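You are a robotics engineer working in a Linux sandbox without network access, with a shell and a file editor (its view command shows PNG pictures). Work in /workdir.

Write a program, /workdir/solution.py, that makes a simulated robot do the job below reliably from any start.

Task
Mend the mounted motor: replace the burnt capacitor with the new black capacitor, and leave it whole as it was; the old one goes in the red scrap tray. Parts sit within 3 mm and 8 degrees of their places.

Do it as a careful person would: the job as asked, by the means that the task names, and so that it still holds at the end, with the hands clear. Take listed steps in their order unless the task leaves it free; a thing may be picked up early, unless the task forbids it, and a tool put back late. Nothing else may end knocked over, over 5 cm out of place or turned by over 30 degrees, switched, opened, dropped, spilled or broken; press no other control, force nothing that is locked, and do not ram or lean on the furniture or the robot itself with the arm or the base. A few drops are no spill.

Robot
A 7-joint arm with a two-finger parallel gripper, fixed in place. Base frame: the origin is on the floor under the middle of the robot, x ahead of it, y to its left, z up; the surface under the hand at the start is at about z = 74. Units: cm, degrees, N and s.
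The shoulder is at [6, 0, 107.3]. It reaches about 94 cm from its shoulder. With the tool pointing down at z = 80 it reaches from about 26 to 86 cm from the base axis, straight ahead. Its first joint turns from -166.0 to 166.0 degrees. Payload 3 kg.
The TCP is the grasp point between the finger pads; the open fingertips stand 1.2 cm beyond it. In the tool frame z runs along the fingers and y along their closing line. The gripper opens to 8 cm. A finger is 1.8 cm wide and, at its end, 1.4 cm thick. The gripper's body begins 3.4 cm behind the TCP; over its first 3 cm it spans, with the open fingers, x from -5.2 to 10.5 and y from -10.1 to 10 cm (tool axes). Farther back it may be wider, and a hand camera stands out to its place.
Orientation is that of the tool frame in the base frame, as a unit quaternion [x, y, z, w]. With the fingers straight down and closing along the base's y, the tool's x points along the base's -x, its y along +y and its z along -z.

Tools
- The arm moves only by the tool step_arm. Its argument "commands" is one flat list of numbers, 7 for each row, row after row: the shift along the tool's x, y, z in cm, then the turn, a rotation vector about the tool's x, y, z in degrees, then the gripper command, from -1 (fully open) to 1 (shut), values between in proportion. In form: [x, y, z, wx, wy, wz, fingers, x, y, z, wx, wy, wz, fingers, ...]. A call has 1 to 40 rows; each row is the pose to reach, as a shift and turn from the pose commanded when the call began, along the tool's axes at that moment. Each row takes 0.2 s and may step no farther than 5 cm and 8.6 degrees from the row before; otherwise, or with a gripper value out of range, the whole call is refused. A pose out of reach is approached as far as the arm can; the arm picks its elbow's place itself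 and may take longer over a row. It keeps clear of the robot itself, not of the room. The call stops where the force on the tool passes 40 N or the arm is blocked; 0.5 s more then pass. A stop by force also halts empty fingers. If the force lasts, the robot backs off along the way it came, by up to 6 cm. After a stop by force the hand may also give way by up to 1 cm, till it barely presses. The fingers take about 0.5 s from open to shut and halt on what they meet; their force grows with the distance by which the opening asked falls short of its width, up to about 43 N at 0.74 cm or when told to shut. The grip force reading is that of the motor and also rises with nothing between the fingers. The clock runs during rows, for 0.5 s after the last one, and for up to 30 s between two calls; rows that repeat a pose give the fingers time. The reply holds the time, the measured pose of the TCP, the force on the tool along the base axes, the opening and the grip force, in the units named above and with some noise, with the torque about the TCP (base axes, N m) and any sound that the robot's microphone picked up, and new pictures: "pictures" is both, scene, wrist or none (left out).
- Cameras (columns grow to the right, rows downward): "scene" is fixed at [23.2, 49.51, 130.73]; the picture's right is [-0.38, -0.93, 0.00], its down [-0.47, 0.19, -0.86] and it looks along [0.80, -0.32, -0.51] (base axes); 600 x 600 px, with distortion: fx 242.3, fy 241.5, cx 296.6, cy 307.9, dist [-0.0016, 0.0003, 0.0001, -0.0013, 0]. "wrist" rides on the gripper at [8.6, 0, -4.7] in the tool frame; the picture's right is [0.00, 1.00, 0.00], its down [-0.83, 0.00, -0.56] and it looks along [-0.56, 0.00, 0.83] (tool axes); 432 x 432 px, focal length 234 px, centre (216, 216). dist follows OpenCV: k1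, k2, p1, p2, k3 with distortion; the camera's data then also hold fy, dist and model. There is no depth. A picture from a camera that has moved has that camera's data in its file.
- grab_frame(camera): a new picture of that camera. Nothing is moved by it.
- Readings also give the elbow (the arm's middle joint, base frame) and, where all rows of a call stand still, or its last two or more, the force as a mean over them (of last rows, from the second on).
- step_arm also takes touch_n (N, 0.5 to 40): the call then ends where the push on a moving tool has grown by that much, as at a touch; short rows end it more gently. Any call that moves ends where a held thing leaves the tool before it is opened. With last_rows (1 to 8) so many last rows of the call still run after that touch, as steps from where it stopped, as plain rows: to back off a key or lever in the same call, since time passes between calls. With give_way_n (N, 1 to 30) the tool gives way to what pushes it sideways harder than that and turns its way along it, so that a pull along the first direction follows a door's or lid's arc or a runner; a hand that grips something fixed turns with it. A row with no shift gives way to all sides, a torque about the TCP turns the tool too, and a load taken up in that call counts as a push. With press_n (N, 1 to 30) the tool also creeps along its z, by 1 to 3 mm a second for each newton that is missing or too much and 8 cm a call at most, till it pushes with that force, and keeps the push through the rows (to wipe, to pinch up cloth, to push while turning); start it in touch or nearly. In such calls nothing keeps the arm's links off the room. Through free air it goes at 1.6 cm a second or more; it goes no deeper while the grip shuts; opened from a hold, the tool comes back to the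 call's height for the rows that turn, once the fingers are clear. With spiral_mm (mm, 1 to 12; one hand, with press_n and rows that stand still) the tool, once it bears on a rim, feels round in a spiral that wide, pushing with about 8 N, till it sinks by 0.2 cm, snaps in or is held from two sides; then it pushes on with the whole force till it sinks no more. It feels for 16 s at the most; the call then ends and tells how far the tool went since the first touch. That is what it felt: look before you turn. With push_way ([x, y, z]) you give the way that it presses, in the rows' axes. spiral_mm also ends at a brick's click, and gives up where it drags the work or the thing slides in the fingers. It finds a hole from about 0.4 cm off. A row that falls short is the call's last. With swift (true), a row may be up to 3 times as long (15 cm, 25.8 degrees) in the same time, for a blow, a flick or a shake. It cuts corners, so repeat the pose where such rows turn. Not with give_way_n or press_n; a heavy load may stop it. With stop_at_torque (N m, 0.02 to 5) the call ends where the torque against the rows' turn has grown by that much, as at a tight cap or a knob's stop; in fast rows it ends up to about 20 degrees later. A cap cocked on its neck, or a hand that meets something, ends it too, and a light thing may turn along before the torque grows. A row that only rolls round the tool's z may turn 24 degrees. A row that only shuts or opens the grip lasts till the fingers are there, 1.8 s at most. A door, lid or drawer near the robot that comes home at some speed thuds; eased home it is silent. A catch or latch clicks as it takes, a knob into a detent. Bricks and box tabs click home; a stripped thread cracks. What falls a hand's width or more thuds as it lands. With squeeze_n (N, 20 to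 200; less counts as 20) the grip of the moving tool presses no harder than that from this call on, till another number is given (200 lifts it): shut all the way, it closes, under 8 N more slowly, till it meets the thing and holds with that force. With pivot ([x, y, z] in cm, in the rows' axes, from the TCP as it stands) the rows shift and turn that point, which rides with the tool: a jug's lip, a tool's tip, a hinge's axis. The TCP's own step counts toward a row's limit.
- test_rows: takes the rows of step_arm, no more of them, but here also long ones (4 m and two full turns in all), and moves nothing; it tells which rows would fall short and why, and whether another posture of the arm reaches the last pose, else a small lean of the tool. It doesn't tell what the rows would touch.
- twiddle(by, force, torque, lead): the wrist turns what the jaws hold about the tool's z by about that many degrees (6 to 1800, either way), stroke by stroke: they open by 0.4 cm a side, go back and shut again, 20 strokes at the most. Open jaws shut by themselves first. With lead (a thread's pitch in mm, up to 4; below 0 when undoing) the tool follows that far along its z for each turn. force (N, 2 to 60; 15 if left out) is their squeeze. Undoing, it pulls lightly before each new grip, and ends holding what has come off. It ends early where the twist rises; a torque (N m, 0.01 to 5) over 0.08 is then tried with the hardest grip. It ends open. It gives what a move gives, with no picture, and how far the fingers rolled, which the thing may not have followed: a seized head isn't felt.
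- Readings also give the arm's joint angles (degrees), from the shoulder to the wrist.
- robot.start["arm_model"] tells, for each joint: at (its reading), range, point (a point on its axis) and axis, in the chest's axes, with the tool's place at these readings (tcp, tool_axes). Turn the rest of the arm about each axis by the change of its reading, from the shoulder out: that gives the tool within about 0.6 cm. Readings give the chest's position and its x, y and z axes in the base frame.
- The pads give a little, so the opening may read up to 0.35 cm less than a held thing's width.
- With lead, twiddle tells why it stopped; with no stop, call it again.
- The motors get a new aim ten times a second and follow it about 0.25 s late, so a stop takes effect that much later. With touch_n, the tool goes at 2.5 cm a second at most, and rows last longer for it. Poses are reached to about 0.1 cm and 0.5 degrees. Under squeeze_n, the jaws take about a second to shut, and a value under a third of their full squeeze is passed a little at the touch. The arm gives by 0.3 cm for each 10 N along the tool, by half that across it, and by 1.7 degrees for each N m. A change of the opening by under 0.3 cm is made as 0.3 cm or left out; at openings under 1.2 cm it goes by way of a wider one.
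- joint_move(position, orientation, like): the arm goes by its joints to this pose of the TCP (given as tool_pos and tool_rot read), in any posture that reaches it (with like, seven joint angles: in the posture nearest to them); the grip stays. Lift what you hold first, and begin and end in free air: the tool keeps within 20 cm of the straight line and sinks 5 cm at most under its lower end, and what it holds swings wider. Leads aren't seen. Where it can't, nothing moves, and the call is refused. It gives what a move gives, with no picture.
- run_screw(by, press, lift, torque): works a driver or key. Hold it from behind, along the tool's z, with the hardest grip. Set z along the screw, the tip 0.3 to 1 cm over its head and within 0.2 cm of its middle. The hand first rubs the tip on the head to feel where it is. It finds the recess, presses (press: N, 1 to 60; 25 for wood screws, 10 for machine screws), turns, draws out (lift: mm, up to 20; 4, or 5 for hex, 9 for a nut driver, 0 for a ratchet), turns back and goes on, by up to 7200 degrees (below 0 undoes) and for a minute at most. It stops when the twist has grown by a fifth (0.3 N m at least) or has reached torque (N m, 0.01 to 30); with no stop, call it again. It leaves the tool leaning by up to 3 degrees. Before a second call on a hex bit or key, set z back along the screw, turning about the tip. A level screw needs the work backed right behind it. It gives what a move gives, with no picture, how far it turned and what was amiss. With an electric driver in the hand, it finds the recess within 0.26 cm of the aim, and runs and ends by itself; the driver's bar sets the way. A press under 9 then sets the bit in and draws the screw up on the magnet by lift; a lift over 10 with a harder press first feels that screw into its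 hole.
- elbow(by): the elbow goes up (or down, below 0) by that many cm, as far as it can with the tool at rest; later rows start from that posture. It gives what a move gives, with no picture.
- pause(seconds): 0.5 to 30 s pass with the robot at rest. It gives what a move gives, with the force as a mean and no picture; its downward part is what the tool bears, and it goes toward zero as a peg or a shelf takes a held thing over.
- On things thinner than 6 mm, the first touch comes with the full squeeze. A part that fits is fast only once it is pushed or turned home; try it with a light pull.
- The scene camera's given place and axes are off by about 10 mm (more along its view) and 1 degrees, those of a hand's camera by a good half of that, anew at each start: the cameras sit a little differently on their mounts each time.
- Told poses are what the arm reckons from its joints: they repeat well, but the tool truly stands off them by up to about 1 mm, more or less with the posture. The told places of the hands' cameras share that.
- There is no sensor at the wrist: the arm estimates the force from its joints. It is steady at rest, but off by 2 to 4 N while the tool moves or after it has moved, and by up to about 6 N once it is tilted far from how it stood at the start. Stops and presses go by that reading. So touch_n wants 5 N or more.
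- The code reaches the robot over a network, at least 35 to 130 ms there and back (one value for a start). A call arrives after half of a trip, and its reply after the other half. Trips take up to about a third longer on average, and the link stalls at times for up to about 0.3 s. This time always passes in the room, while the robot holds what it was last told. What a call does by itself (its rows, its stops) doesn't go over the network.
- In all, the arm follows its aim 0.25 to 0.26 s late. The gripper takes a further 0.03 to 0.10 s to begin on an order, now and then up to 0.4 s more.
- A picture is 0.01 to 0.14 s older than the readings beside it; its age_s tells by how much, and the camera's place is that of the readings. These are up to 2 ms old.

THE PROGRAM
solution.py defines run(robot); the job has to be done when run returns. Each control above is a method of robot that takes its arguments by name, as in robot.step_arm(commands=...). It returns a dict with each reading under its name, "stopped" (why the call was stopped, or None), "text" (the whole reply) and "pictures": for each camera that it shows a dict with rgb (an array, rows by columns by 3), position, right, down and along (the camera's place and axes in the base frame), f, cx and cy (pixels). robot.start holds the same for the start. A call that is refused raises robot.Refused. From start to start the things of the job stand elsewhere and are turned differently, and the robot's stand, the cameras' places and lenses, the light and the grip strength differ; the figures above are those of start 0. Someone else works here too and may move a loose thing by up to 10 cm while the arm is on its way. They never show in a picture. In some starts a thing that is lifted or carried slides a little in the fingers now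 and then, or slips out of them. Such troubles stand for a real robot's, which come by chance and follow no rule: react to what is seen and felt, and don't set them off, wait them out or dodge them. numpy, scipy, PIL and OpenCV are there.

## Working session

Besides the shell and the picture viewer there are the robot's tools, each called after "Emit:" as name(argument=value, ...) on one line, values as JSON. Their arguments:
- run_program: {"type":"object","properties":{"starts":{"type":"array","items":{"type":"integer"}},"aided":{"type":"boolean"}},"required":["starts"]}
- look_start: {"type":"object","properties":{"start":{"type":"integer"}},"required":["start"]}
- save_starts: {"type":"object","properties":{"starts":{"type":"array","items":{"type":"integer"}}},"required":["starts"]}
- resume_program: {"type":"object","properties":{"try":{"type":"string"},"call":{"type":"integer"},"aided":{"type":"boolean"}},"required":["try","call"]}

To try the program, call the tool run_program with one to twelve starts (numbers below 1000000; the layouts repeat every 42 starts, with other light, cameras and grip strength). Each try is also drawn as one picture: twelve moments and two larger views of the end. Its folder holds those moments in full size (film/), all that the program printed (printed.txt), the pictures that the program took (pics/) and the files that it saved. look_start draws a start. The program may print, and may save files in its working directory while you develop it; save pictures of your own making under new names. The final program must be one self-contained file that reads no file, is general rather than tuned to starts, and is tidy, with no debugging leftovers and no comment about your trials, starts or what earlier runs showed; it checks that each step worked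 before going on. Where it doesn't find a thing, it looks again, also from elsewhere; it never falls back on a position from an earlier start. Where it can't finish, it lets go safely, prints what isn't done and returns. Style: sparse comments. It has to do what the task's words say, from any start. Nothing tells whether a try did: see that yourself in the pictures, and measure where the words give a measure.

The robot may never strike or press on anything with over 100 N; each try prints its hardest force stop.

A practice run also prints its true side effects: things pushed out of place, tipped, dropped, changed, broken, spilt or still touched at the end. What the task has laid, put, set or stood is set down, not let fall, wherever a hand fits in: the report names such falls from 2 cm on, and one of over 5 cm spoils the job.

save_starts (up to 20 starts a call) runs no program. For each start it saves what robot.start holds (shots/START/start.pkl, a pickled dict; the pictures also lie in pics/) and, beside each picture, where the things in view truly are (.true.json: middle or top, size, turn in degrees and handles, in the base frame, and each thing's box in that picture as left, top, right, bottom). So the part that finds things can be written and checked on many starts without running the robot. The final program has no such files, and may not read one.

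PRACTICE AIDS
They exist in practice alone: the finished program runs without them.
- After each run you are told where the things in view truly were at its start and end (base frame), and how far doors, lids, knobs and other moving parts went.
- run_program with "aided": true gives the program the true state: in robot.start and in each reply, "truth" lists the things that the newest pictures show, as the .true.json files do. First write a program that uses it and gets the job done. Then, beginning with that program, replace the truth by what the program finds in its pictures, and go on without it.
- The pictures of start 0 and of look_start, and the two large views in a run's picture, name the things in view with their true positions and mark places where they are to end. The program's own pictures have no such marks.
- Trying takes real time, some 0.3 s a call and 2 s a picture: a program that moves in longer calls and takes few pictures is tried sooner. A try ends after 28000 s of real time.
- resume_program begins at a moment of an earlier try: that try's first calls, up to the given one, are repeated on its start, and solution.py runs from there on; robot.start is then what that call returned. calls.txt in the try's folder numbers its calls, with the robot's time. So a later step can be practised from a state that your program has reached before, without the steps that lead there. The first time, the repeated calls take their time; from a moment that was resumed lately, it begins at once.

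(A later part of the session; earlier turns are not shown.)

```bash
cd /workdir && cat src/a_geom.py src/b_view.py src/b2_bench.py src/d_room.py
```

```text
from contextlib import suppress

import cv2
import numpy as np
from numpy.linalg import inv, norm
from scipy.optimize import least_squares
from scipy.spatial.transform import Rotation

TABLE_Z = 74.0
CELL = 0.125
RELEASE = 1.0
SHOULDER = np.array([6.0, 0.0])
DOWN = np.diag([-1.0, 1.0, -1.0, 1.0])
LENS = np.array([[0, -0.827, -0.562, 8.575], [1, 0, 0, 0], [0, -0.562, 0.827, -4.71], [0, 0, 0, 1]])


def pose(x=0.0, y=0.0, z=0.0, yaw=0.0, pitch=0.0, roll=0.0):
    return poses([[x, y, z, yaw, pitch, roll]])[0]


def poses(rows):
    """A stack of poses from rows of x, y, z, yaw, pitch and roll."""
    rows = np.array(rows, float)
    T = np.tile(np.eye(4), (len(rows), 1, 1))
    T[:, :3, :3] = Rotation.from_euler("ZYX", rows[:, 3:], degrees=True).as_matrix()
    T[:, :3, 3] = rows[:, :3]
    return T


def hand(*args, **kwargs):
    """A tool pose: fingers down, and with a positive pitch the camera's side raised."""
    return pose(*args, **kwargs) @ DOWN


def angles(T):
    return Rotation.from_matrix(T[:3, :3]).as_euler("ZYX", degrees=True)


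def apply(T, points):
    """Points moved by a pose, or by each pose of a stack."""
    return np.asarray(points) @ T[..., :3, :3].swapaxes(-1, -2) + (T[:, None, :3, 3] if T.ndim > 2 else T[:3, 3])


def raised(T, height):
    return pose(z=height) @ T


def gap(A, B):
    """Distance and angle between two poses."""
    cosine = (np.trace(A[:3, :3].T @ B[:3, :3]) - 1) / 2
    return norm(A[:3, 3] - B[:3, 3]), np.degrees(np.arccos(np.clip(cosine, -1, 1)))


def bearing(T):
    x, y = (T[..., :2, 3] - SHOULDER).T
    return np.degrees(np.arctan2(y, x))


def grid(*axes):
    return np.stack(np.meshgrid(*axes, indexing="ij"), -1).reshape(-1, len(axes))


def shell(half, spacing):
    """Points on the surface of a box about the origin."""
    points = grid(*[np.linspace(-h, h, int(np.ceil(2 * h / spacing)) + 1) for h in half])
    return points[np.isclose(abs(points), half).any(1)]


def box(T, low, high):
    """A box as the pose of its middle and its half sizes."""
    low, high = np.array(low, float), np.array(high, float)
    return T @ pose(*(low + high) / 2), (high - low) / 2


def free_share(start, points, boxes):
    """Which share of the way from start to each point is free of the boxes."""
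    share = np.ones(points.shape[:-1])
    for T, half in boxes:
        origin = apply(inv(T), start)
        way = apply(inv(T), points) - origin + 1e-9
        ends = (-half - origin) / way, (half - origin) / way
        enter, leave = np.minimum(*ends).max(-1), np.maximum(*ends).min(-1)
        share = np.where((enter < leave) & (enter > 0), np.minimum(share, enter), share)
    return share


def finger_boxes(tool, width):
    """The fingers' ends, and behind them their links, which slope outward."""
    parts = [(0.0, 1.45, -1.1, 1.25), (0.5, 2.1, -1.6, -0.6), (1.0, 2.7, -3.6, -1.4)]
    return [box(tool @ pose(yaw=side), [-0.95, width / 2 + a, low], [0.95, width / 2 + b, high])
            for side in (0, 180) for a, b, low, high in parts]


def bench_boxes(bench):
    """What is fixed, in the bench's frame: origin on the table under the socket, x towards the motor."""
    extents = dict(plate=([-4, -4.5, 0], [13, 4.5, 0.4]), flange=([-2, -2.8, 0], [2, 2.8, 0.8]),
                   socket=([-1.65, -2.45, 0], [1.65, 2.45, 2.25]), motor=([6, -3, 0], [12, 3, 6.0]),
                   hub=([7.6, -1.4, 5], [10.4, 1.4, 6.6]), shaft=([8.6, -0.4, 5], [9.4, 0.4, 9.5]),
                   block=([-4.7, -15.1, 0], [-1.3, -9.9, 1.1]))
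    return {name: box(bench, *extent) for name, extent in extents.items()}
def ramp(value, zero, one):
    return np.clip((value - zero) / (one - zero), 0, 1)


def blur(image, sigma):
    return cv2.GaussianBlur(image, (0, 0), sigma)


def lookup(image, pixels):
    """Reads an image between its pixels; outside it reads zero."""
    flat = np.float32(pixels).reshape(-1, 2)
    rows = np.pad(flat, ((0, -len(flat) % 1024 + 1024), (0, 0))).reshape(-1, 1024, 2)
    values = cv2.remap(image, rows, None, cv2.INTER_LINEAR).reshape((-1,) + image.shape[2:])
    return values[:len(flat)].reshape(pixels.shape[:-1] + image.shape[2:])


class View:
    """A wrist picture, with its colours taken relative to the wood of the table."""

    def __init__(self, picture, width, mount):
        self.width, self.mount, self.blank = width, mount, False
        self.told = pose(*picture["position"])
        self.told[:3, :3] = Rotation.from_matrix(np.c_[picture["right"], picture["down"], picture["along"]]).as_matrix()
        self.tool = self.told @ inv(LENS)
        self.focal, self.centre = picture["f"], np.float32([picture["cx"] - 0.5, picture["cy"] - 0.5])
        self.rgb = picture["rgb"].astype(np.float32)
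        red, green, blue = np.log(blur(self.rgb, 0.7) + 4).transpose(2, 0, 1)
        light, warm, green = (red + green + blue) / 3, red - blue, green - (red + blue) / 2
        wood = (abs(warm - 0.7) < 0.38) & (abs(green - 0.11) < 0.09) & (light > 3.7)
        lit = wood & (light >= np.median(light[wood])) if wood.sum() > 500 else light >= np.median(light)
        self.light, self.warm, self.green = (c - np.median(c[lit]) for c in (light, warm, green))
        self.plain = self.rgb / np.median(self.rgb[lit], 0)
        # Wood grows warmer in the shade; allowing for that, it has no paleness.
        self.pale = 0.3 * np.maximum(-self.light - 0.2, 0) - self.warm
        self.wood = ramp(self.pale, 0.3, 0.15) * ramp(self.pale, -0.5, -0.3) * ramp(abs(self.green - 0.03), 0.18, 0.12)

    @property
    def camera(self):
        return self.told @ self.mount

    def pixels(self, local):
        return local[..., :2] / np.maximum(local[..., 2:], 0.01) * self.focal + self.centre

    def project(self, points):
        return self.pixels(apply(inv(self.camera), points))

    def shows(self, spot, reach):
        """Whether the surroundings of a spot lie in the picture, and its middle clear of the fingers."""
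        framed = (abs(self.project(spot + shell([reach, reach, 0], 99)) - self.centre) < self.centre).all()
        return framed and free_share(self.camera[:3, 3], spot[None], finger_boxes(self.tool, self.width))[0] == 1

    def nearness(self, boxes, margin):
        """For each pixel the inverse depth of the nearest box that it shows, or zero."""
        image = np.zeros(self.light.shape, np.float32)
        for T, half in boxes:
            T, half = inv(self.camera) @ T, half + margin
            corners = apply(T, shell(half, 99))
            if corners[:, 2].max() > 1:
                mask = np.zeros(image.shape, np.uint8)
                cv2.fillConvexPoly(mask, cv2.convexHull(np.int32(np.clip(self.pixels(corners), -2e4, 2e4))), 1)
                far = 100 * np.c_[(np.c_[columns, rows] - self.centre) / self.focal, np.ones(len(rows))]
                share = free_share(np.zeros(3), far, [(T, half)])
                image[rows, columns] = np.maximum(image[rows, columns], (share < 1) / (100 * share + 2 * margin))
        return image
def find_plate(views):
    """The likeliest place of the motor's plate: a bluish oblong with wood round it."""
    inside = shell([8, 4, 0], 0.8) + [4.5, 0, 0.4]
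    inside = inside[(inside[:, 0] < -2.5) | (abs(inside[:, 1]) > 3.5)]
    around = np.r_[grid([-5], np.arange(-4, 4.1, 0.4), [0]), grid(np.arange(-4, 9.0), [-5.6, 5.6], [0])]
    spots = grid(np.arange(-20, 90.0), np.arange(-90, 90.0), [TABLE_Z])
    blues = [blur(ramp(view.pale, 0.4, 0.8), 1.5) for view in views]
    spots = spots[lookup(blur(blues[-1], 12), views[-1].project(spots)) > 0.15]
    best = 0.0, None
    for yaw in range(-80, 81, 5) if len(spots) else ():
        places = poses(np.c_[spots, yaw + bearing(poses(np.c_[spots, 0 * spots])), 0 * spots[:, :2]])
        score = 0
        for view, blue in zip(views, blues):
            pixels = view.project(apply(places, inside))
            score += (np.sqrt(lookup(blue, pixels).mean(1)) * (1 - lookup(view.wood, pixels).mean(1)) ** 3
                      * lookup(view.wood, view.project(apply(places, around))).mean(1)) / len(views)
        if score.max() > best[0]:
            best = score.max(), places[score.argmax()]
    return best


def find_edges(image, pixels, normals, reach):
    """How far along each normal the image falls most steeply, and by how much."""
    steps = np.arange(-reach - 1, reach + 1.01, 0.25)
    profile = lookup(image, pixels[:, None] + normals[:, None] * steps[:, None])
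    fall = profile[:, :-8] - profile[:, 8:]
    steps, peak = steps[4:-4], fall.argmax(1)
    weight = np.maximum(fall - 0.6 * fall.max(1, keepdims=True), 0) * (abs(steps - steps[peak, None]) < 2) + 1e-9
    return weight @ steps / weight.sum(1), fall.max(1)


def landmarks(width):
    """Edges as points, outward normals and directions: the plate's, the block's holes' and the fingertips'."""
    plate = [[x, 4.5 * side, 0.4, 0, side, 0] for x in np.arange(-3, 12.1, 0.5) for side in (1, -1)]
    plate += [[4.5 + 8.5 * side, y, 0.4, side, 0, 0] for y in np.arange(-3.5, 3.6, 0.25) for side in (1, -1)]
    circle = [(np.cos(turn), np.sin(turn)) for turn in np.radians(range(0, 360, 30))]
    holes = [[-3 + 0.31 * c, y + 0.31 * s, 1.1, c, s, 0] for y in (-13.4, -11.6) for c, s in circle]
    tips = [[0.9, side * (width / 2 + y), 1.0, 0, 0, 1] for y in np.arange(0.3, 0.8, 0.04) for side in (1, -1)]
    groups = zip(map(np.array, (plate, holes, tips)), ([0, 0, 1], [0, 0, 1], [1, 0, 0]))
    return [(rows[:, :3], rows[:, 3:], np.cross(rows[:, 3:], up)) for rows, up in groups]


def calibrate(views, bench):
    """Fits the camera's seat on the hand and the bench's pose; also counts the points that fit on the holes."""
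    spread = np.array([0.8, 0.8, 0.8, 1, 1, 1, 3, 3, 0.1, 10, 0.02, 0.03, 0.06])
    marks = [(view, kind, *group) for view in views for kind, group in enumerate(landmarks(view.width))]

    def frame(p, view, kind):
        return inv(view.told @ pose(*p[:6])) @ (view.tool if kind == 2 else bench @ pose(*p[6:10]))

    def misfits(p):
        return [((view.pixels(apply(frame(p, view, kind), points + p[10 + kind] * normals)) - found) * way).sum(1)
                for view, kind, points, normals, found, way in matches]

    p = np.zeros(13)
    for reach in (18, 12, 6, 3, 2, 1.5):
        matches = []
        for view, kind, points, normals, along in marks:
            local, marked = frame(p, view, kind), points + p[10 + kind] * normals
            pixels = view.pixels(apply(local, marked))
            way = (view.pixels(apply(local, marked + 0.1 * along)) - pixels)[:, ::-1] * [1, -1]
            way /= norm(way, axis=1, keepdims=True)
            image = -view.plain.mean(2) if kind else blur(view.plain[..., 2] - view.plain[..., 0], 0.6)
            shift, fall = find_edges(image, pixels, way, (reach, min(reach, 2.5), 3 * reach)[kind])
            found = pixels + way * shift[:, None]
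            keep = (fall > 0.08) & (lookup(view.wood, found + 4 * way) > 0.5) & (kind == 0 or reach < 6)
            if kind == 0:
                eye = inv(local)[:3, 3]
                tall = [box(np.eye(4), [-2.3, -3.1, 0.5], [2.3, 3.1, 5.8]), box(np.eye(4), [5.7, -3.3, 0.5], [12.3, 3.3, 6])]
                keep &= (((eye - points) * normals).sum(1) < 2) & (free_share(eye, points, tall) == 1)
            matches.append((view, kind, points[keep], normals[keep], found[keep], way[keep]))
        p = least_squares(lambda q: np.concatenate(misfits(q) + [0.3 * q / spread]), p,
                          loss="cauchy", f_scale=max(reach / 5, 0.4), x_scale=spread).x
    return pose(*p[:6]), bench @ pose(*p[6:10]), (abs(np.concatenate(misfits(p)[1::3])) < 0.8).sum()
def hand_points(*widths):
    """Points on the hand, in the tool's frame: fingers, body, side box, camera stalk, wrist and camera."""
    tool = np.eye(4)
    extents = [([-2.3, -10.1, -5], [2.3, 10.1, -3.35], 0.8), ([-2.8, -10.4, -14], [2.8, 10.4, -5], 1.5),
               ([-5.3, -2.2, -10], [-2.8, 2.2, -4.3], 1.0), ([2.8, -0.7, -11], [9, 0.7, -6.5], 1.4), ([-5, -5, -26], [5, 5, -12], 2.5)]
    pieces = [(piece, 0.5) for width in widths for piece in finger_boxes(tool, width)]
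    pieces += [(box(tool, low, high), spacing) for low, high, spacing in extents] + [(box(LENS, [-1.7, -1.7, -4], [1.7, 1.7, 0]), 1.0)]
    return np.float32(np.concatenate([apply(T, shell(half, spacing)) for (T, half), spacing in pieces]))


def disc(radius):
    return cv2.getStructuringElement(cv2.MORPH_ELLIPSE, (2 * round(radius / CELL) + 1,) * 2)


def depth(mask):
    return cv2.distanceTransform(np.uint8(mask), cv2.DIST_L2, 3) * CELL


class Room:
    """The table about the bench as a map of heights: known things by their boxes, all else by where no wood shows."""

    def __init__(self, bench):
        self.corner, self.count = bench[:2, 3] - 50, round(100 / CELL)
        axis = (np.arange(self.count) + 0.5) * CELL
        self.cells = grid(self.corner[0] + axis, self.corner[1] + axis, [TABLE_Z]).reshape(self.count, self.count, 3)
        self.bare = np.zeros((self.count, self.count), np.uint8)
        ahead = apply(inv(bench), self.cells)[..., 0]
        self.front, self.back, self.solid = ahead < -20, ahead > 12, np.zeros(ahead.shape, bool)

    def note(self, view):
        wood = cv2.morphologyEx(view.wood, cv2.MORPH_OPEN, np.ones((5, 5)))
        wood[view.nearness(finger_boxes(view.tool, view.width), 0.7) > 0] = 0
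        steep = norm(self.cells - view.camera[:3, 3], axis=2) < 2.2 * (view.camera[2, 3] - TABLE_Z)
        self.bare |= (lookup(wood, view.project(self.cells)) > 0.5) & steep & ~self.solid

    def index(self, points):
        return tuple(np.moveaxis(np.clip((points[..., :2] - self.corner) / CELL, 0, self.count - 1).astype(int), -1, 0))

    def tops(self, boxes, margin):
        """The heights of the boxes above the table, widened by a margin."""
        height = np.zeros(self.bare.shape, np.float32)
        for T, half in boxes:
            window = tuple(slice(k.min(), k.max() + 1) for k in self.index(apply(T, shell(half, 99))))
            share = free_share(T[:3, 3] + [0, 0, 1e4], self.cells[window], [(T, half)])
            height[window] = np.maximum(height[window], (1 - share) * 1e4)
        return cv2.dilate(height + 0.15 * (height > 0), disc(margin))

    def clutter(self, boxes):
        """How deep each cell lies within what is neither bare table nor one of the boxes."""
        clear = self.bare | (self.tops(boxes, 1.0) > 0)
        _, patches, sizes, _ = cv2.connectedComponentsWithStats(cv2.dilate(clear, disc(0.4)))
        table = (clear > 0) & (sizes[patches, cv2.CC_STAT_AREA] * CELL ** 2 > 100)
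        return depth(cv2.morphologyEx(np.uint8(~table & ~self.front), cv2.MORPH_OPEN, disc(0.15)))

    def heights(self, boxes, margin, ignored=()):
        """The heights with the clutter, which is taken to be the higher the wider it is."""
        clutter = self.clutter([*boxes, *ignored])
        height = np.minimum(0.3 * (clutter > 0) + 2.1 * clutter, 28)
        return np.maximum(cv2.dilate(np.float32(height), disc(margin)), self.tops(boxes, margin))

    def wide(self, boxes):
        """The clutter that is much wider than a part."""
        return depth(self.clutter(boxes) < 4.5) < 4.5

    def screen(self, boxes, views):
        """Blanks the wide clutter out of the views."""
        wide = self.wide(boxes)
        for view in views:
            pixels = grid(*map(np.arange, view.light.shape))[:, ::-1]
            rays = np.c_[(pixels - view.centre) / view.focal, np.ones(len(pixels))] @ view.camera[:3, :3].T
            ends = view.camera[:3, 3] + rays * (view.camera[2, 3] - TABLE_Z) / np.maximum(-rays[:, 2:], 0.01)
            view.blank = wide[self.index(ends)].reshape(view.light.shape)

    def spare(self, heights, places, points):
        """For each pose of a stack, how far the points could sink before they touch."""
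        spare = [np.zeros(0)]
        for k in range(0, len(places), 500):
            moved = apply(np.float32(places[k:k + 500]), points)
            spare.append((moved[..., 2] - heights[self.index(moved)]).min(1) - TABLE_Z)
        return np.concatenate(spare)

    def vacant(self, heights, spots, radius):
        """Which spots have bare table all round them."""
        free = (heights == 0) & (~self.front | (cv2.morphologyEx(self.bare, cv2.MORPH_CLOSE, disc(0.3)) > 0))
        return depth(free)[self.index(spots)] > radius

    def route(self, heights, A, B, points, lowest):
        """Stations from A to B: up, across at the lowest clear height, perhaps with a bend, and down."""
        way = B[:2, 3] - A[:2, 3]
        aside = np.array([way[1], -way[0]]) / max(norm(way), 8)
        routes = []
        for bend in (0, 4, -4, 8, -8, 13, -13):
            middle = hand(*(A[:2, 3] + B[:2, 3]) / 2 + bend * aside, (A[2, 3] + B[2, 3]) / 2, *(wrist_angles(A) + wrist_angles(B)) / 2)
            path = np.array([A] + between(A, middle, 0.7, 3) + between(middle, B, 0.7, 3))
            height = max(lowest, (path[:, 2, 3] - self.spare(heights, path, points)).max() + 0.5)
            stations = [raised(T, max(height - T[2, 3], 0)) for T in ([A, middle, B] if bend else [A, B])]
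            routes.append((height + 0.2 * abs(bend), stations))
        return min(routes, key=lambda route: route[0])[1]
```

```bash
cd /workdir && cat src/b3_parts.py
```

```text
# The print on both broad faces of a capacitor, in cells of 0.8 by 1 mm.
LABEL = """
......................................
...-++......+++++-...........-++++++-.
..++#+......+#----....--...-.-##----..
..--#+......##++-.....+#-.+#--#+......
....#+......##+##+....+#-.+#--##++++..
....#+......--.-##....+#-.+#--##++++..
...-#+-..--.++--##....+#--+#--#+......
..+####+-#+.+####-....-##++#--#+......
..-----..-....--........-.............
......................................
......................................
......................................
......................................
....--.---..--...--..--...--...----...
...-##-#++-++#+..+#.-#-..-##-.+#+++-..
...++#-###-#--#...#+++...+#++.#+......
..+#+#+--+##++#...+##-...####-++..-...
..--+#-###++##+...-##...-#--#+-###+...
........--..--..................--....
......................................
""".split()
LABEL_POINTS = np.float32([[1, 0.08 * (column - 18.5), 1.05 - 0.1 * line] for line in range(20) for column in range(38)])
LABEL_INK = np.float32([".-+#".index(cell) for cell in "".join(LABEL)])
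LABEL_INK = (LABEL_INK - LABEL_INK.mean()) / LABEL_INK.std()


UPRIGHT, FLAT, ON_EDGE, UPSIDE_DOWN = (0, 0), (-90, 0), (0, 90), (0, 180)


class Part:
    """A loose part: a block with rounded upright edges, z towards its top, y along its width."""

    def __init__(self, name, half, radius, colour, twins, rests, seat=0.0, pins=0.0, printed=0.0, hollow=0.0):
        self.name, self.half, self.colour, self.twins, self.rests = name, np.array(half), colour, twins, rests
        self.seat, self.pins, self.printed, self.hollow = seat, pins, printed, hollow
        self.pose, self.left, self.missed = None, None, []
        self.extents = [(-self.half, self.half)] + [([-0.1, -1, -half[2] - pins], [0.1, 1, 0])] * bool(pins)
        self.points = np.float32(np.concatenate([apply(T, shell(half, 0.5)) for T, half in self.boxes(np.eye(4)).values()]))
        self.corners = np.concatenate([apply(T, shell(half, 99)) for T, half in self.boxes(np.eye(4)).values()])
        x, y, z = self.half - (0.03 if pins else 0)
        cut = 0.586 * radius
        corners = np.array([[x, cut - y], [x, y - cut], [x - cut, y], [cut - x, y]])
        corners = np.c_[np.r_[corners, -corners], np.zeros(8)]
        ways = np.roll(corners, -1, 0) - corners
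        outward = np.cross(ways, [0, 0, 1]) / norm(ways, axis=1, keepdims=True)
        up, step = np.array([0, 0, z]), np.sqrt(np.mean(half)) / 4.5

        def cells(length):
            count = int(np.ceil(length / step))
            return (np.arange(count) + 0.5) / count

        def patch(origin, a, b, normal):
            shares = grid(cells(norm(a)), cells(norm(b)))
            return [[*(origin + s @ [a, b]), *normal, norm(a) * norm(b) / len(shares)] for s in shares]

        def line(origin, way, *normals):
            shares = cells(1.5 * norm(way))
            return [[*(origin + s * way), *way / len(shares), *normals[0], *normals[1]] for s in shares]

        faces, edges = [], []
        for k, (corner, way, normal) in enumerate(zip(corners, ways, outward)):
            faces += patch(corner - up, way, 2 * up, normal)
            edges += line(corner - up, 2 * up, normal, outward[k - 1])
            edges += line(corner + up, way, normal, up / z) + line(corner - up, way, normal, -up / z)
        for side in (1, -1):
            faces += patch(np.array([cut / 4 - x, cut / 4 - y, side * z]), [2 * x - cut / 2, 0, 0], [0, 2 * y - cut / 2, 0], [0, 0, side])
        self.faces, self.edges = np.float32(faces), np.float32(edges)
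        self.area = self.faces[:, 6].sum() / 4

    def boxes(self, T):
        return {f"{self.name} {k}": box(T, *extent) for k, extent in enumerate(self.extents)}

    def bottom(self, T):
        """Height of the lowest point."""
        return apply(T, self.corners)[..., 2].min(-1)


def black(view, body):
    neutral = ramp(abs(view.green + 0.05), 0.3, 0.18) * ramp(view.warm, -0.8, -0.6)
    return ramp(view.pale, 0.12, 0.35) * neutral, ramp(body, -0.6, -1.2) * neutral


def brown(view, body):
    dark = ramp(body - cv2.medianBlur(np.uint8(50 * view.light + 170), 101) / np.float32(50) + 3.4, -0.2, -0.6)
    unpainted = ramp(view.green, -0.3, -0.18) * ramp(view.warm, -0.55, -0.35)
    foreign = np.maximum(ramp(view.pale, 0.12, 0.35), dark) * unpainted
    return foreign, np.maximum(foreign, 0.8) * unpainted * ramp(body, -0.4, -1.0)


def grey(view, body):
    foreign = ramp(view.pale, 0.08, 0.28) * ramp(abs(view.green + 0.05), 0.3, 0.18)
    return foreign, foreign * ramp(view.pale, 0.8, 0.65) * ramp(body, -1.6, -1.1)


def red(view, body):
    return (ramp(view.green, -0.15, -0.3) * ramp(view.warm, 0.2, 0.5),) * 2


class Evidence:
    """What a view says about the pose of a part near a place, given the boxes of all else that is known."""

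    def __init__(self, view, part, place, known):
        self.view, self.part = view, part
        self.distance = norm(place - view.camera[:3, 3])
        self.scale = view.focal / self.distance
        size = int(0.2 * self.scale) * 2 + 3
        body = cv2.morphologyEx(view.light, cv2.MORPH_OPEN, np.ones((size, size)))
        foreign, alike = part.colour(view, body)
        near = view.nearness(known.values(), 0.12)
        unsure = view.nearness([b for name, b in known.items() if name.split()[0] in part.twins], 0.12)
        fingers = view.nearness(finger_boxes(view.tool, view.width), 0.12)
        plate, tray = ((near > 0) & (near == view.nearness([known[name]] if name in known else [], 0.12)) for name in ("plate", "tray 0"))
        if plate.any():
            warmer, lighter = (c - np.percentile(c[plate], 35) for c in (view.warm, view.light))
            alike = alike * np.where(plate, np.maximum(ramp(warmer, 0.1, 0.22), ramp(lighter, 0.1, 0.3)), 1)
        area = np.where(near > 0, 0.6 * (2 * alike - 1), foreign * (1.3 + 0.7 * alike) - 1)
        area = np.where(tray, 2 * ramp(view.green, -0.45, -0.22) - 1, area) * (unsure + fingers + view.blank == 0)
        smooth = blur(view.plain, 0.6)
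        across, down = (cv2.Sobel(smooth, -1, *order) / 8 for order in ((1, 0), (0, 1)))
        turned = np.dstack([(across ** 2 - down ** 2).mean(2), 2 * (across * down).mean(2)])
        power = norm(turned, axis=2)
        strongest = np.sqrt(cv2.dilate(power, np.ones((5, 5)))) + 0.012 * blur(smooth.mean(2), 2) + 0.004
        self.near = np.maximum(near, fingers)
        shade = view.light if part.hollow else np.minimum(view.light - body, 1.2)
        self.sharp = np.float32(np.dstack([area, turned / strongest[..., None] ** 2, shade]))
        self.focus(0)

    def focus(self, softness):
        sigma = softness * self.scale
        self.image = blur(self.sharp, sigma) if sigma > 0.5 else self.sharp
        self.gain, self.fill = np.sqrt(1 + sigma ** 2), 0.25 + 3 * softness

    def read(self, local):
        pixels = self.view.pixels(local)
        return pixels, lookup(self.image, pixels), lookup(self.near, pixels) * local[..., 2] < 1

    def visible(self, place):
        """The share of the part that neither the fingers nor other things hide."""
        local, faces = inv(self.view.camera) @ place, self.part.faces
        facing = ((inv(local)[:3, 3] - faces[:, :3]) * faces[:, 3:6]).sum(1)
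        return np.average(self.read(apply(local, faces[:, :3]))[2], weights=np.maximum(facing, 0) * faces[:, 6])

    def terms(self, places):
        """How well the outline is filled, the edges are met and the print is matched, for a stack of poses."""
        local = np.float32(inv(self.view.camera) @ places)
        eye = -(local[:, None, :3, 3] @ local[:, :3, :3])[:, 0]
        faces, edges = self.part.faces, self.part.edges

        def facing(points, normals):
            return eye @ normals.T - (points * normals).sum(1)

        points = apply(local, faces[:, :3])
        _, values, seen = self.read(points)
        weight = np.maximum(facing(faces[:, :3], faces[:, 3:6]), 0) * faces[:, 6] / np.maximum(points[..., 2], 1) ** 3
        filled = (weight * values[..., 0] * seen).sum(1) * self.distance ** 2 / self.part.area

        pixels, values, seen = self.read(apply(local, edges[:, :3]))
        du, dv = np.moveaxis(self.view.pixels(apply(local, edges[:, :3] + edges[:, 3:6])) - pixels, -1, 0)
        one, other = facing(edges[:, :3], edges[:, 6:9]), facing(edges[:, :3], edges[:, 9:])
        weight = (one * other < 0) + 0.5 * ramp(np.minimum(one, other), 0.05 * self.distance, 0.25 * self.distance) * (edges[:, 11] != 0)
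        length = np.hypot(du, dv) + 1e-6
        met = self.gain * (values[..., 1] * (dv ** 2 - du ** 2) - values[..., 2] * 2 * du * dv) / length - 0.2 * length
        met = (weight * met * seen).sum(1) / (2 * np.sqrt(self.part.area) * self.scale)

        return filled, met, self.part.printed * label(self, local, eye) if self.part.printed else 0 * met


def label(evidence, local, eye):
    """How well the print on the broad face that is turned to the camera matches."""
    local[:, :3, :2] *= np.sign(eye[:, :1, None])
    _, values, seen = evidence.read(apply(local, LABEL_POINTS))
    ink = (values[..., 3] - values[..., 3].mean(1, keepdims=True)) * seen
    matched = ink @ LABEL_INK / np.sqrt((ink ** 2).mean(1) + 0.003) / len(LABEL_INK)
    return matched * ramp((abs(eye[:, 0]) - 1) / norm(eye, axis=1), 0.1, 0.5)


def rim(evidence, place):
    """Counts against a pose whose end in view has a light rim though it should be shut, or the reverse."""
    half, local = evidence.part.half, inv(evidence.view.camera) @ place
    eye = inv(local)[:3, 3]
    sides = np.r_[grid([-1, 1], np.linspace(-0.7, 0.7, 8), [1]), grid(np.linspace(-0.6, 0.6, 6), [-1, 1], [1])] * np.sign(eye[2])
    (_, outer, seen), (_, inner, _) = (evidence.read(apply(local, sides * (half - [inset, inset, 0]))) for inset in (0.17, 0.6))
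    seen = seen & (outer[:, 3] != 0)
    hollow = ramp(np.clip(outer[:, 3] - inner[:, 3], -0.1, 0.4) @ seen / (seen.sum() + 1), 0.05, 0.17)
    return abs(hollow - (eye[2] < 0)) * seen.mean() * ramp((abs(eye[2]) - half[2]) / norm(eye), 0.1, 0.4)


def judge(evidence, places):
    return np.concatenate([np.mean([np.dot([e.fill, 1, 1], e.terms(places[k:k + 300])) for e in evidence], 0)
                           for k in range(0, len(places), 300)])


def refine(evidence, place, spread, axes=np.eye(4), softness=(0.25, 0.12, 0)):
    """Improves a pose by a shrinking random search; spread is in cm and degrees along the given axes."""
    random = np.random.default_rng(0)
    part, spread = evidence[0].part, np.array(spread, float)
    pivot = pose(*place[:3, 3])
    pivot[:3, :3] = axes[:3, :3]
    mean, scatter = np.zeros(6), np.eye(6)
    for level in softness:
        for e in evidence:
            e.focus(level)
        for _ in range(5):
            steps = random.multivariate_normal(mean, scatter, 25 * np.count_nonzero(spread))
            places = pivot @ poses(steps * spread) @ inv(pivot) @ place
            scores = judge(evidence, places) - 2 * np.maximum(TABLE_Z - 0.15 - part.bottom(places), 0)
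            best = steps[np.argsort(-scores)[:len(steps) // 7]]
            scatter = 0.3 * scatter + 0.7 * (best - mean).T @ (best - mean) / len(best)
            mean = best.mean(0)
    place = pivot @ pose(*mean * spread) @ inv(pivot) @ place
    return np.mean([np.dot([0.6, 1, 1], e.terms(place[None])) for e in evidence]), place


def best_of(fits):
    return max(fits, key=lambda fit: fit[0], default=(0.0, None))


def track(evidence, place, spreads, axes=np.eye(4)):
    """Fits a pose that is thought to be known; each wider spread counts only where it fits clearly better."""
    best = refine(evidence, place, np.divide(spreads[0], 4), axes, (0.05, 0))
    for spread in spreads:
        fit = refine(evidence, refine(evidence, place, spread, axes)[1], np.divide(spread, 4), axes, (0, 0))
        best = fit if fit[0] > best[0] + 0.12 else best
    return turn_over(evidence, best, 0.3)


def turn_over(evidence, fit, margin):
    """The same outline with top and bottom swapped, if that fits better."""
    fits = [refine(evidence, fit[1] @ pose(roll=roll), [0.03, 0.03, 0.03, 0, 0, 0], softness=(0,)) for roll in (0, 180)]
    same, other = (score - np.mean([e.part.hollow * rim(e, place) for e in evidence]) for score, place in fits)
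    return fits[1] if other > same + margin else fit


def support(spots, known):
    """The height of what is known to be under each spot."""
    height = np.full(len(spots), TABLE_Z)
    for T, half in known.values():
        over = (abs(apply(inv(T), spots)[:, :2]) < half[:2]).all(1)
        height[over] = np.maximum(height[over], T[2, 3] + half[2])
    return height


def settle_fit(evidence, place):
    """Fits a pose that rests level, and a leaning one where that fits clearly better."""
    level = refine(evidence, place, [0.4, 0.4, 0, 6, 0, 0])
    if len(evidence[0].part.rests) == 1:
        return level
    free = refine(evidence, level[1], [0.4, 0.4, 0.4, 8, 10, 10])
    free = refine(evidence, free[1], [0.15, 0.15, 0.15, 3, 3, 3], softness=(0.1, 0))
    return turn_over(evidence, free if free[0] > level[0] + 0.1 else level, 0.05)


def gather(part, views, known, spot):
    """The evidence of the three nearest views that show a spot."""
    views = [view for view in views if view.shows(spot, 0.6 * part.half.max())]
    views.sort(key=lambda view: norm(view.camera[:3, 3] - spot))
    return [Evidence(view, part, spot, known) for view in views[:3]]


def search(part, views, known, spots, hints=()):
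    """The best fitting pose of a part near any of the spots or hinted poses, with its score."""
    spots = np.c_[spots[:, :2], support(spots, known) + part.half.mean()]
    evidence = [Evidence(view, part, spots.mean(0), known) for view in views]
    heat = sum(lookup(blur(e.sharp[..., 0].clip(-0.1), 0.5 * part.half.mean() * e.scale), e.view.project(spots)) for e in evidence)
    offsets = np.linspace(-1, 1, 5) * 0.6 * part.half.max()
    guesses = []
    for _ in range(4):
        spot, warmth = spots[heat.argmax()], heat.max()
        heat[norm(spots - spot, axis=1) < 2 * part.half.max()] = -1
        evidence = gather(part, views, known, spot) if warmth > 0.05 else []
        for e in evidence:
            e.focus(0.25)
        for pitch, roll in part.rests if evidence else ():
            yaws = range(0, 360 if pitch or roll % 180 else 180, 15)
            places = poses(grid(spot[0] + offsets, spot[1] + offsets, [0], yaws, [pitch], [roll]))
            places[:, 2, 3] = support(places[:, :3, 3], known) - part.bottom(places)
            scores = judge(evidence, places)
            for _ in range(3):
                best = places[scores.argmax()]
                guesses.append((scores.max(), best, evidence))
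                scores[(places[:, :3, :3] * best[:3, :3]).sum((1, 2)) > 2] = -9
    guesses.sort(key=lambda guess: -guess[0])
    guesses = [(place, evidence) for _, place, evidence in guesses[:7]]
    guesses += [(place, gather(part, views, known, place[:3, 3])) for place in hints]
    guesses = [(refine(evidence, place, [0.4, 0.4, 0.2, 6, 5, 5])[0], place, evidence) for place, evidence in guesses if evidence]
    guesses.sort(key=lambda guess: -guess[0])
    return best_of([settle_fit(evidence, place) for _, place, evidence in guesses[:3]])


def make_parts():
    fallen = FLAT, ON_EDGE, UPSIDE_DOWN
    new = Part("new capacitor", (1.0, 1.9, 1.5), 0.15, black, ("motor", "hub", "burnt", "cover"), fallen, 3.4, 0.9, printed=1.0)
    old = Part("burnt capacitor", (1.0, 1.9, 1.5), 0.15, brown, ("motor", "hub", "new", "cover", "block"), fallen, 3.4, 0.9, printed=0.5)
    cover = Part("cover", (2.0, 2.8, 2.35), 0.65, grey, ("motor", "hub", "shaft", "socket", "flange"), (UPRIGHT, *fallen), 3.15, hollow=0.7)
    tray = Part("tray", (5.45, 4.95, 1.5), 1.2, red, (), (UPRIGHT,))
    tray.extents = [([-5.5, -5, -1.5], [5.5, 5, -1.1]), ([-5.5, -5, -1.5], [-5.2, 5, 1.5]), ([5.2, -5, -1.5], [5.5, 5, 1.5]),
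                    ([-5.5, -5, -1.5], [5.5, -4.7, 1.5]), ([-5.5, 4.7, -1.5], [5.5, 5, 1.5])]
    return new, old, cover, tray
```

```bash
cd /workdir && cat src/e_plan.py; cat build.sh tail.py sl.sh an.sh tmp/ed.py tmp/mk.py
```

```text
BLOCK = pose(-3, -12.5, 2.6)


def make_grasps(part):
    """Ways to hold a part: the tool's poses in its frame, the widths between the pads, and the costs."""
    ways = [(pose(), 1, 0), (pose(yaw=90), 0, 6)] + [(pose(roll=90), 2, 15)] * bool(part.pins)
    turns = poses(grid([0], [0], [0], [0, 180], [0], [0]))[:, None] @ poses(grid([0], [0], [0], [0], range(0, 360, 2), [0])) @ DOWN
    grasps, widths, costs = [], [], []
    for turn, across, cost in ways:
        turned = pose(z=-part.pins / 2 * (across == 2)) @ turn @ turns.reshape(-1, 4, 4)
        for shares in grid(*[[0, 0.4, -0.4, 0.62, -0.62]] * 2):
            shares = np.insert(shares, across, 0)
            off = norm(shares + 0.45 * turned[:, :3, 2], axis=1)
            for back in (0, 0.45, 0.95):
                tools = pose(*shares * part.half) @ turned @ pose(z=-back)
                bite = (part.half - abs(apply(tools, [[0, 0, 1.2]])[:, 0])).min(1)
                fine = (off < 0.6) & ((back == 0) | ((bite > 0.55) & (np.arange(len(off)) % 3 == 0)))
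                grasps.append(tools[fine])
                costs.append(cost + 8 * off[fine] ** 2 + 18 * back)
                widths.append(np.full(fine.sum(), 2 * part.half[across] + part.pins * (across == 2)))
    return [np.concatenate(column) for column in (grasps, widths, costs)]


def strain(tools, most_lean):
    """The cost of each pose of the tool to the wrist; infinite beyond its range."""
    lean = np.degrees(np.arccos(np.clip(-tools[:, 2, 2], -1, 1)))
    yaw = (np.degrees(np.arctan2(-tools[:, 1, 0], -tools[:, 0, 0])) - bearing(tools) + 135) % 360 - 135
    fine = (lean <= most_lean) & (yaw > -100) & (yaw < 190) & ((lean < 31) | (abs(yaw) < 80))
    return np.where(fine, 0.08 * lean + 0.03 * np.maximum(abs(yaw) - 45, 0), np.inf)


def looking(spot, distance, yaw, pitch):
    """The tool's pose that has a spot in the middle of the picture."""
    return hand(*spot, yaw, pitch) @ pose(*-LENS[:3, 3] - distance * LENS[:3, 2])


def lean_of(T):
    return np.degrees(np.arccos(min(abs(T[2, 2]), 1)))


def levelled(part, T):
    """The pose in which a part comes to rest when it is let go almost level."""
    axis = abs(T[2, :3]).argmax()
    level = T.copy()
    level[:3, :3] = Rotation.from_rotvec(np.cross(T[:3, axis] * np.sign(T[2, axis]), [0, 0, 1])).as_matrix() @ T[:3, :3]
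    return raised(level, part.bottom(T) - part.bottom(level))


def from_line(points, start, end):
    share = np.clip((points - start) @ (end - start) / norm(end - start) ** 2, 0, 1)
    return norm(points - start - share[:, None] * (end - start), axis=1)


class Goal:
    """Poses in which a part may be left on a level floor; spots, yaws, pitches and spins each come with a cost."""

    def __init__(self, kind, part, frame, floor, spots, yaws, pitches, spins):
        choices = [np.reshape(choice, (-1, columns)) for choice, columns in zip((spots, yaws, pitches, spins), (3, 2, 2, 2))]
        picks = grid(*[np.arange(len(choice)) for choice in choices])
        spot, yaw, pitch, spin = (choice[pick] for choice, pick in zip(choices, picks.T))
        self.kind, self.most_lean = kind, 14 if kind == "seat" else 60
        self.costs = np.float64(spot[:, -1] + yaw[:, -1] + pitch[:, -1] + spin[:, -1])
        self.places = np.tile(frame, (len(picks), 1, 1))
        if len(picks):
            zero = np.zeros(len(picks))
            self.places = frame @ poses(np.c_[spot[:, :2], zero, yaw[:, 0], pitch[:, 0], zero])
            self.places = self.places @ poses(np.c_[zero, zero, zero, spin[:, 0], zero, zero])
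            self.places[:, 2, 3] += floor - part.bottom(self.places)


def priced(values, best=0.0, rate=0.0):
    return [[value, rate * abs(value - best)] for value in values]


class Planner:
    """Chooses how to take a part and where to leave it."""

    def __init__(self, arm, room, bench, tray, part, others):
        self.arm, self.room, self.bench, self.tray, self.part = arm, room, bench, tray, part
        shadow = [] if part.pose is None else [(T, half + 0.6) for T, half in part.boxes(part.pose).values()]
        self.maps = [room.heights(others, margin, shadow) for margin in (0.7, 0.25)]
        self.refused = []

    def spots(self, spots, costs, count):
        """The cheapest spots of the bench's frame that are free, with their costs."""
        radius = norm(self.part.half[1:]) + 0.75
        costs = np.where(self.room.vacant(self.maps[1], apply(self.bench, spots), radius), costs, np.inf)
        best = np.argsort(costs)[:min(count, np.count_nonzero(costs < np.inf))]
        return np.c_[spots[best, :2], costs[best]]

    def parking(self):
        """Near the socket, but out of the way of the hand at the block and of the way to the tray."""
        spots = grid(np.arange(-20, 7, 1.5), np.arange(-21, 20, 1.5), [0])
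        tray = apply(inv(self.bench), self.tray[:3, 3]) * [1, 1, 0]
        by_block = (spots[:, 1] < 2.5) & (spots[:, 0] > -21)
        return self.spots(spots, norm(spots - [-4, 0, 0], axis=1) + 15 * by_block + 8 * (from_line(spots, np.zeros(3), tray) < 5.5), 25)

    def staging(self):
        """Where the hand has room to take the part at a slant."""
        spots = grid(np.arange(-19, -8, 2.0), np.arange(-24, 20, 3.0), [0])
        tools = self.bench @ poses(np.c_[spots, 0 * spots]) @ hand(0.6, 0, 2.0, 0, 52)
        costs = self.crowding(tools, hand_points(8)) + 0.25 * abs(norm(tools[:, :2, 3] - SHOULDER, axis=1) - 45)
        return self.spots(spots, costs + 0.1 * norm(tools[:, :2, 3] - self.arm.pose[:2, 3], axis=1), 4)

    def goals(self, aim):
        """The aim, and after it the poses from which the aim may be easier to reach."""
        part, bench = self.part, self.bench
        level, either, all_round = priced([0]), priced([0, 180]), priced(range(0, 360, 30))
        if aim == "seat":
            yield Goal("seat", part, bench, part.bottom(bench @ pose(z=part.seat)), [0, 0, 0], level, level, priced([0, 180], 0, 0.01))
        if aim == "tray":
            pitches = priced([20, 24, 28, 36, 45, 60, 75, 90, 105], 90, 0.15) + [[180, 10]]
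            yield Goal("tray", part, self.tray, TABLE_Z + 0.4, [0, 0, 0], all_round, pitches, priced([0, 90, 180, 270]))
        elif aim and part.pins:
            yield Goal("block", part, bench, part.bottom(bench @ BLOCK), [*BLOCK[:2, 3], 0], priced([0, 6, -6], 0, 1),
                       priced([0, 2, -2, 4, -4, 7, -7], 0, 0.7), either)
        elif aim:
            yield Goal("park", part, bench, TABLE_Z, self.parking(), priced(range(-90, 91, 30), 0, 0.05),
                       priced([0, 10, -10], 0, 0.5), priced([0, 90, 180, 270]))
        spots, square = self.staging(), priced([0, 25, -25], 0, 0.15)
        flat = priced(range(60, 121, 10), 90, 0.25)
        yield Goal("table", part, bench, TABLE_Z, spots, square, flat, either)
        yield Goal("table", part, bench, TABLE_Z, spots[:2], all_round, flat + [[45, 12], [12, 20]] * bool(part.pins), either)
        yield Goal("table", part, bench, TABLE_Z, spots, square, priced([90, 180]), priced([0, 90, 180, 270]))

    def crowding(self, tools, points, extra=0):
        """The cost of how near the hand comes to things; infinite where it would touch."""
        wide, narrow = (np.maximum(heights, extra) for heights in self.maps)
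        cost = np.full(len(tools), np.inf)
        rest = np.flatnonzero(self.room.spare(narrow, tools, points[::11]) > 0.04)
        for heights, surcharge in ((narrow, 5), (wide, 0)):
            spare = self.room.spare(heights, tools[rest], points)
            rest, spare = rest[spare > 0.04], spare[spare > 0.04]
            cost[rest] = np.minimum(cost[rest], surcharge + 10 * np.maximum(0.4 - spare, 0))
        return cost

    def reaches(self, *tools):
        if any(far < 3 and turn < 12 for far, turn in (gap(T, other) for T in tools for other in self.refused)):
            return False
        for T in tools:
            if not self.arm.reaches(T):
                self.refused.append(T)
                return False
        return True

    def picks(self, most_lean):
        """The clear ways to take the part where it is: tool poses, grasps, widths, openings and costs."""
        part, found = self.part, []
        grasps, widths, costs = make_grasps(part)
        own = self.room.tops(part.boxes(part.pose).values(), 0.25)
        for skew, play, surcharge in ((0, 1.8, 0), (0, 1.1, 4), (12, 2.2, 12), (-12, 2.2, 12)):
            tools = part.pose @ grasps @ pose(roll=skew)
            cost = costs + surcharge + strain(tools, most_lean)
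            if skew:
                cost[abs(tools[:, 2, 1]) > abs((part.pose @ grasps)[:, 2, 1]) - 0.15] = np.inf
            for width in np.unique(widths):
                some = (widths == width) & (cost < np.inf)
                cost[some] += self.crowding(tools[some], hand_points(min(width + play, 8)), own)
            found.append([column[cost < np.inf] for column in (tools, grasps, widths, np.minimum(widths + play, 8), cost)])
        return [np.concatenate(column) for column in zip(*found)]

    def pairs(self, goal, tools, grasps, widths, costs):
        """Yields a grasp's number and a place for the part that go together, the cheapest first."""
        upright = np.float32(-goal.places[:, 2, :3]) @ np.float32(grasps[:, :3, 2].T)
        places, ways = np.nonzero(upright > np.cos(np.radians(goal.most_lean)))
        cheapest = np.argsort(costs[ways] + goal.costs[places] - 8 * upright[places, ways])[:150000]
        places, ways = places[cheapest], ways[cheapest]
        ends = goal.places[places] @ grasps[ways]
        turn = norm(ends[:, :3, 1] - tools[ways, :3, 1], axis=1)
        total = costs[ways] + goal.costs[places] + strain(ends, goal.most_lean) + 3 * turn
        order = np.argsort(total)[:np.count_nonzero(total < np.inf)]
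        for batch in np.split(order, range(3000, len(order), 3000)):
            for width in np.unique(widths[ways[batch]]):
                some = batch[widths[ways[batch]] == width]
                total[some] += self.crowding(ends[some], hand_points(width, width + RELEASE))
            for k in batch[np.argsort(total[batch])]:
                if total[k] < np.inf:
                    yield ways[k], goal.places[places[k]]

    def choose_pick(self, aim, most_lean, missed):
        """The tool's pose, the grasp, the width and the opening for the first goal that can be served."""
        tools, grasps, widths, openings, costs = self.picks(most_lean)
        for T in missed:
            costs += 15 * (norm(tools[:, :3, 3] - T[:3, 3], axis=1) < 2) * (norm(tools[:, :3, 0] - T[:3, 0], axis=1) < 0.6)
        for goal in self.goals(aim):
            for way, place in self.pairs(goal, tools, grasps, widths, costs):
                if self.reaches(tools[way], place @ grasps[way]):
                    return tools[way], grasps[way], widths[way], openings[way]
        raise Setback(f"there is no way to take the {self.part.name}")

    def choose_place(self, aim, grasp, width):
        for goal in self.goals(aim):
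            for _, place in self.pairs(goal, self.arm.pose[None], grasp[None], np.array([width]), np.zeros(1)):
                if self.reaches(place @ grasp):
                    return goal.kind, place
        raise Setback(f"there is no place to put the {self.part.name} down")
#!/bin/bash
# build.sh [final | extra.py]
cd /workdir
python - "$@" <<'P'
import glob,sys
s='\n\n'.join(open(f).read() for f in sorted(glob.glob('src/*.py')))
if sys.argv[1:]!=['final']:
    s+=''.join(open(f).read() for f in sys.argv[1:])+open('tail.py').read()
compile(s,'s','exec'); open('solution.py','w').write(s); print(len(s.splitlines()),'lines')
P


# ---- development only ----
import pickle, time, traceback
_LOG=open('log.txt','w'); _VIEWS=[]; _TR={}; _S=dict(job=None,n=0)
_print=print
def dbg(*a):
    j=_S['job']; _LOG.write(f"{j.arm.reply['t']:6.1f} "+' '.join(map(str,a))+'\n'); _LOG.flush()
def print(*a): _print(*a); dbg('PRINT',*a)
def _p(T):
    j=_S['job']
    if T is None: return 'None'
    if j.bench is not None: T=inv(j.bench)@T
    return '(%.2f %.2f %.2f|%.1f %.1f %.1f)'%(*T[:3,3],*angles(T))
def _pp(T):
    j=_S['job']
    if T is None: return 'None'
    T=inv(j.bench)@T
    return '(%.2f %.2f %.2f|yaw %.1f tilt %.1f roll %.1f)'%(*T[:3,3],np.degrees(np.arctan2(-T[0,1],T[1,1])),np.degrees(np.arccos(np.clip(T[2,2],-1,1))),np.degrees(np.arcsin(T[2,1])))
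_N={'new capacitor':'new black capacitor','burnt capacitor':'burnt capacitor','cover':'grey capacitor cover','tray':'scrap tray'}
def _err(part,T):
    t=_TR.get(_N[part.name])
    if T is None or t is None or t['_n']!=len(_VIEWS)-1 and t['_n']<len(_VIEWS)-3: return ''
    c=apply(T,[0,0,-part.pins/2]); d=inv(_S['job'].bench)[:3,:3]@(c-t.get('centre',t.get('top')))
    return 'ERR %.2f %.2f %.2f tilt %.1f'%(*d,np.degrees(np.arccos(np.clip(T[2,2],-1,1)))-t.get('tilt',0))
def _wrap(owner,name,after):
    f=getattr(owner,name) if not isinstance(owner,dict) else owner[name]
    def g(*a,**k):
        t0=time.process_time(); r=f(*a,**k); after(r,time.process_time()-t0,*a,**k); return r
    if isinstance(owner,dict): owner[name]=g
    else: setattr(owner,name,g)
def _view(self):
    o=self.robot.grab_frame(camera='wrist')
    for t in o.get('truth',[]): _TR[t['name']]=dict(t,_n=len(_VIEWS))
    view=View(o['pictures']['wrist'],self.arm.width,self.mount)
    if self.room and not self.arm.held: self.room.note(view)
    _VIEWS.append(dict(name=sys._getframe(1).f_code.co_name,pic=o['pictures']['wrist'],w=self.arm.width,t=self.arm.reply['t'],truth={k:v for k,v in _TR.items() if k in _N.values()},poses={p.name:p.pose for p in self.parts},grasp=self.grasp if self.arm.held else None))
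    return view
import sys
Job.view=_view
_G=globals()
_wrap(_G,'find_plate',lambda r,t,v: dbg('plate %.2f'%r[0],_p(r[1]),'v',len(_VIEWS)-1))
_wrap(_G,'calibrate',lambda r,t,*a: dbg('calib',_p(r[0]),_p(r[1]),r[2],[ (k,v['centre'],v['yaw']) for k,v in _TR.items() if 'cover' in k]))
_wrap(_G,'search',lambda r,t,part,*a: dbg('search',part.name,'%.2f'%r[0],_pp(r[1]),_err(part,r[1]),'v',len(_VIEWS)-1,'cpu %.1f'%t))
_wrap(_G,'track',lambda r,t,e,*a: dbg('  track',e[0].part.name,'%.2f'%r[0],_pp(r[1]),'d %.2f %.1f'%gap(r[1],a[0]),_err(e[0].part,r[1]),'v',len(_VIEWS)-1))
_wrap(Planner,'choose_pick',lambda r,t,s,aim,*a: dbg('PICK',s.part.name,aim,'hand',_p(r[0]@DOWN),'off',np.round(r[1][:3,3],2),'w',r[2],r[3],'refused',len(s.refused),'cpu %.1f'%t))
_wrap(Planner,'choose_place',lambda r,t,s,aim,g,w: dbg('PLACE',s.part.name,r[0],_pp(r[1]),'hand',_p(r[1]@g@DOWN),'cpu %.1f'%t))
_ref=refine
def refine(e,p,s,*a,**k):
    r=_ref(e,p,s,*a,**k)
    if sys._getframe(2).f_code.co_name=='let_go': dbg('    letgo %.2f'%r[0])
    return r
def _st(a): return _p(a.pose@DOWN),a.reply['ft_force'],(a.reply['stopped'] or '')[15:75],a.reply.get('heard') or ''
_wrap(Arm,'feel',lambda r,t,a,T,*x: dbg('  feel',r,'left %.2f'%gap(a.pose,T)[0],*_st(a)))
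_wrap(Arm,'press',lambda r,t,a,*x,**k: dbg('  press',x[:2],k,a.snapped,*_st(a)))
_wrap(Arm,'shut',lambda r,t,a,w: dbg('  shut',a.width,a.reply['joint angles']))
_wrap(Job,'travel',lambda r,t,j,T: j.arm.held and dbg('  carried',_p(j.arm.pose@DOWN),'bottom %.1f'%(j.load.bottom(j.arm.pose@inv(j.grasp))-TABLE_Z)))
def _sent(r,t,a,rows,**k):
    if r and 'touch_n' not in k and 'press_n' not in k: dbg('  STOP',r[:150],*_st(a))
    elif a.reply.get('heard') and 'press_n' not in k: dbg('  heard',a.reply['heard'])
_wrap(Arm,'send',_sent)
_init=Job.__init__
def _i(self,robot): _init(self,robot); _S['job']=self
Job.__init__=_i
_run=run
def run(robot):
    try: _run(robot)
    except Exception: dbg('CRASH',traceback.format_exc()); raise
    finally:
        j=_S['job']; dbg('END cpu %.0f'%time.process_time())
        pickle.dump(dict(B=j.bench,mount=j.mount,log=_VIEWS,bare=j.room and np.packbits(j.room.bare)),open('log.pkl','wb'))
#!/bin/bash
# short log: only the notable lines
for d in "$@"; do echo "== $d"; grep -E "calib|search|PICK|PLACE|PRINT|STOP|press|CRASH|END|feel False|Error|line " runs/$d/log.txt | sed -E 's/ cpu [0-9.]+$//; s/ refused 0//; s/: it sank and bears again.*the c//; s/capacitor/c/g' | cut -c1-${W:-150}; done
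#!/bin/bash
# anomalies only
for r in "$@"; do echo "== $r $(grep -c PICK $r/log.txt) picks; $(grep END $r/log.txt)"; grep -E "press.*False|feel False|STOP|thud|refused [1-9]|PRINT (Try|Stop)|CRASH" $r/log.txt | sed 's/capacitor/c/' | cut -c1-130
awk '/search|track/ { for(i=1;i<=NF;i++) if($i=="ERR"){ s=($4+0==$4)?$4:$5; if($3!="tray" && ($(i+1)^2+$(i+2)^2+$(i+3)^2>0.16 || $(i+5)^2>36 || s<0.6)) print } }' $r/log.txt | sed 's/capacitor/c/' | cut -c1-150; done
def sub(f,a,b):
    f='/workdir/src/'+f if '/' not in f else f
    s=open(f).read(); assert s.count(a)==1,(f,s.count(a),a); open(f,'w').write(s.replace(a,b))
def cut(f,a,b,new=''):
    f='/workdir/src/'+f if '/' not in f else f
    s=open(f).read(); assert s.count(a)==1,(f,s.count(a),a); i=s.index(a); j=s.index(b,i); open(f,'w').write(s[:i]+new+s[j:])
import glob,sys,pickle,numpy as np
run,body=sys.argv[1],open(sys.argv[2]).read()
d=pickle.load(open(f'/workdir/runs/{run}/log.pkl','rb'))
s='\n\n'.join(open(f).read() for f in sorted(glob.glob('/workdir/src/*.py')))
open('/workdir/solution.py','w').write(s+f"\nB=np.array({d['B'].tolist()})\nMOUNT=np.array({d['mount'].tolist()})\n"+body)
```

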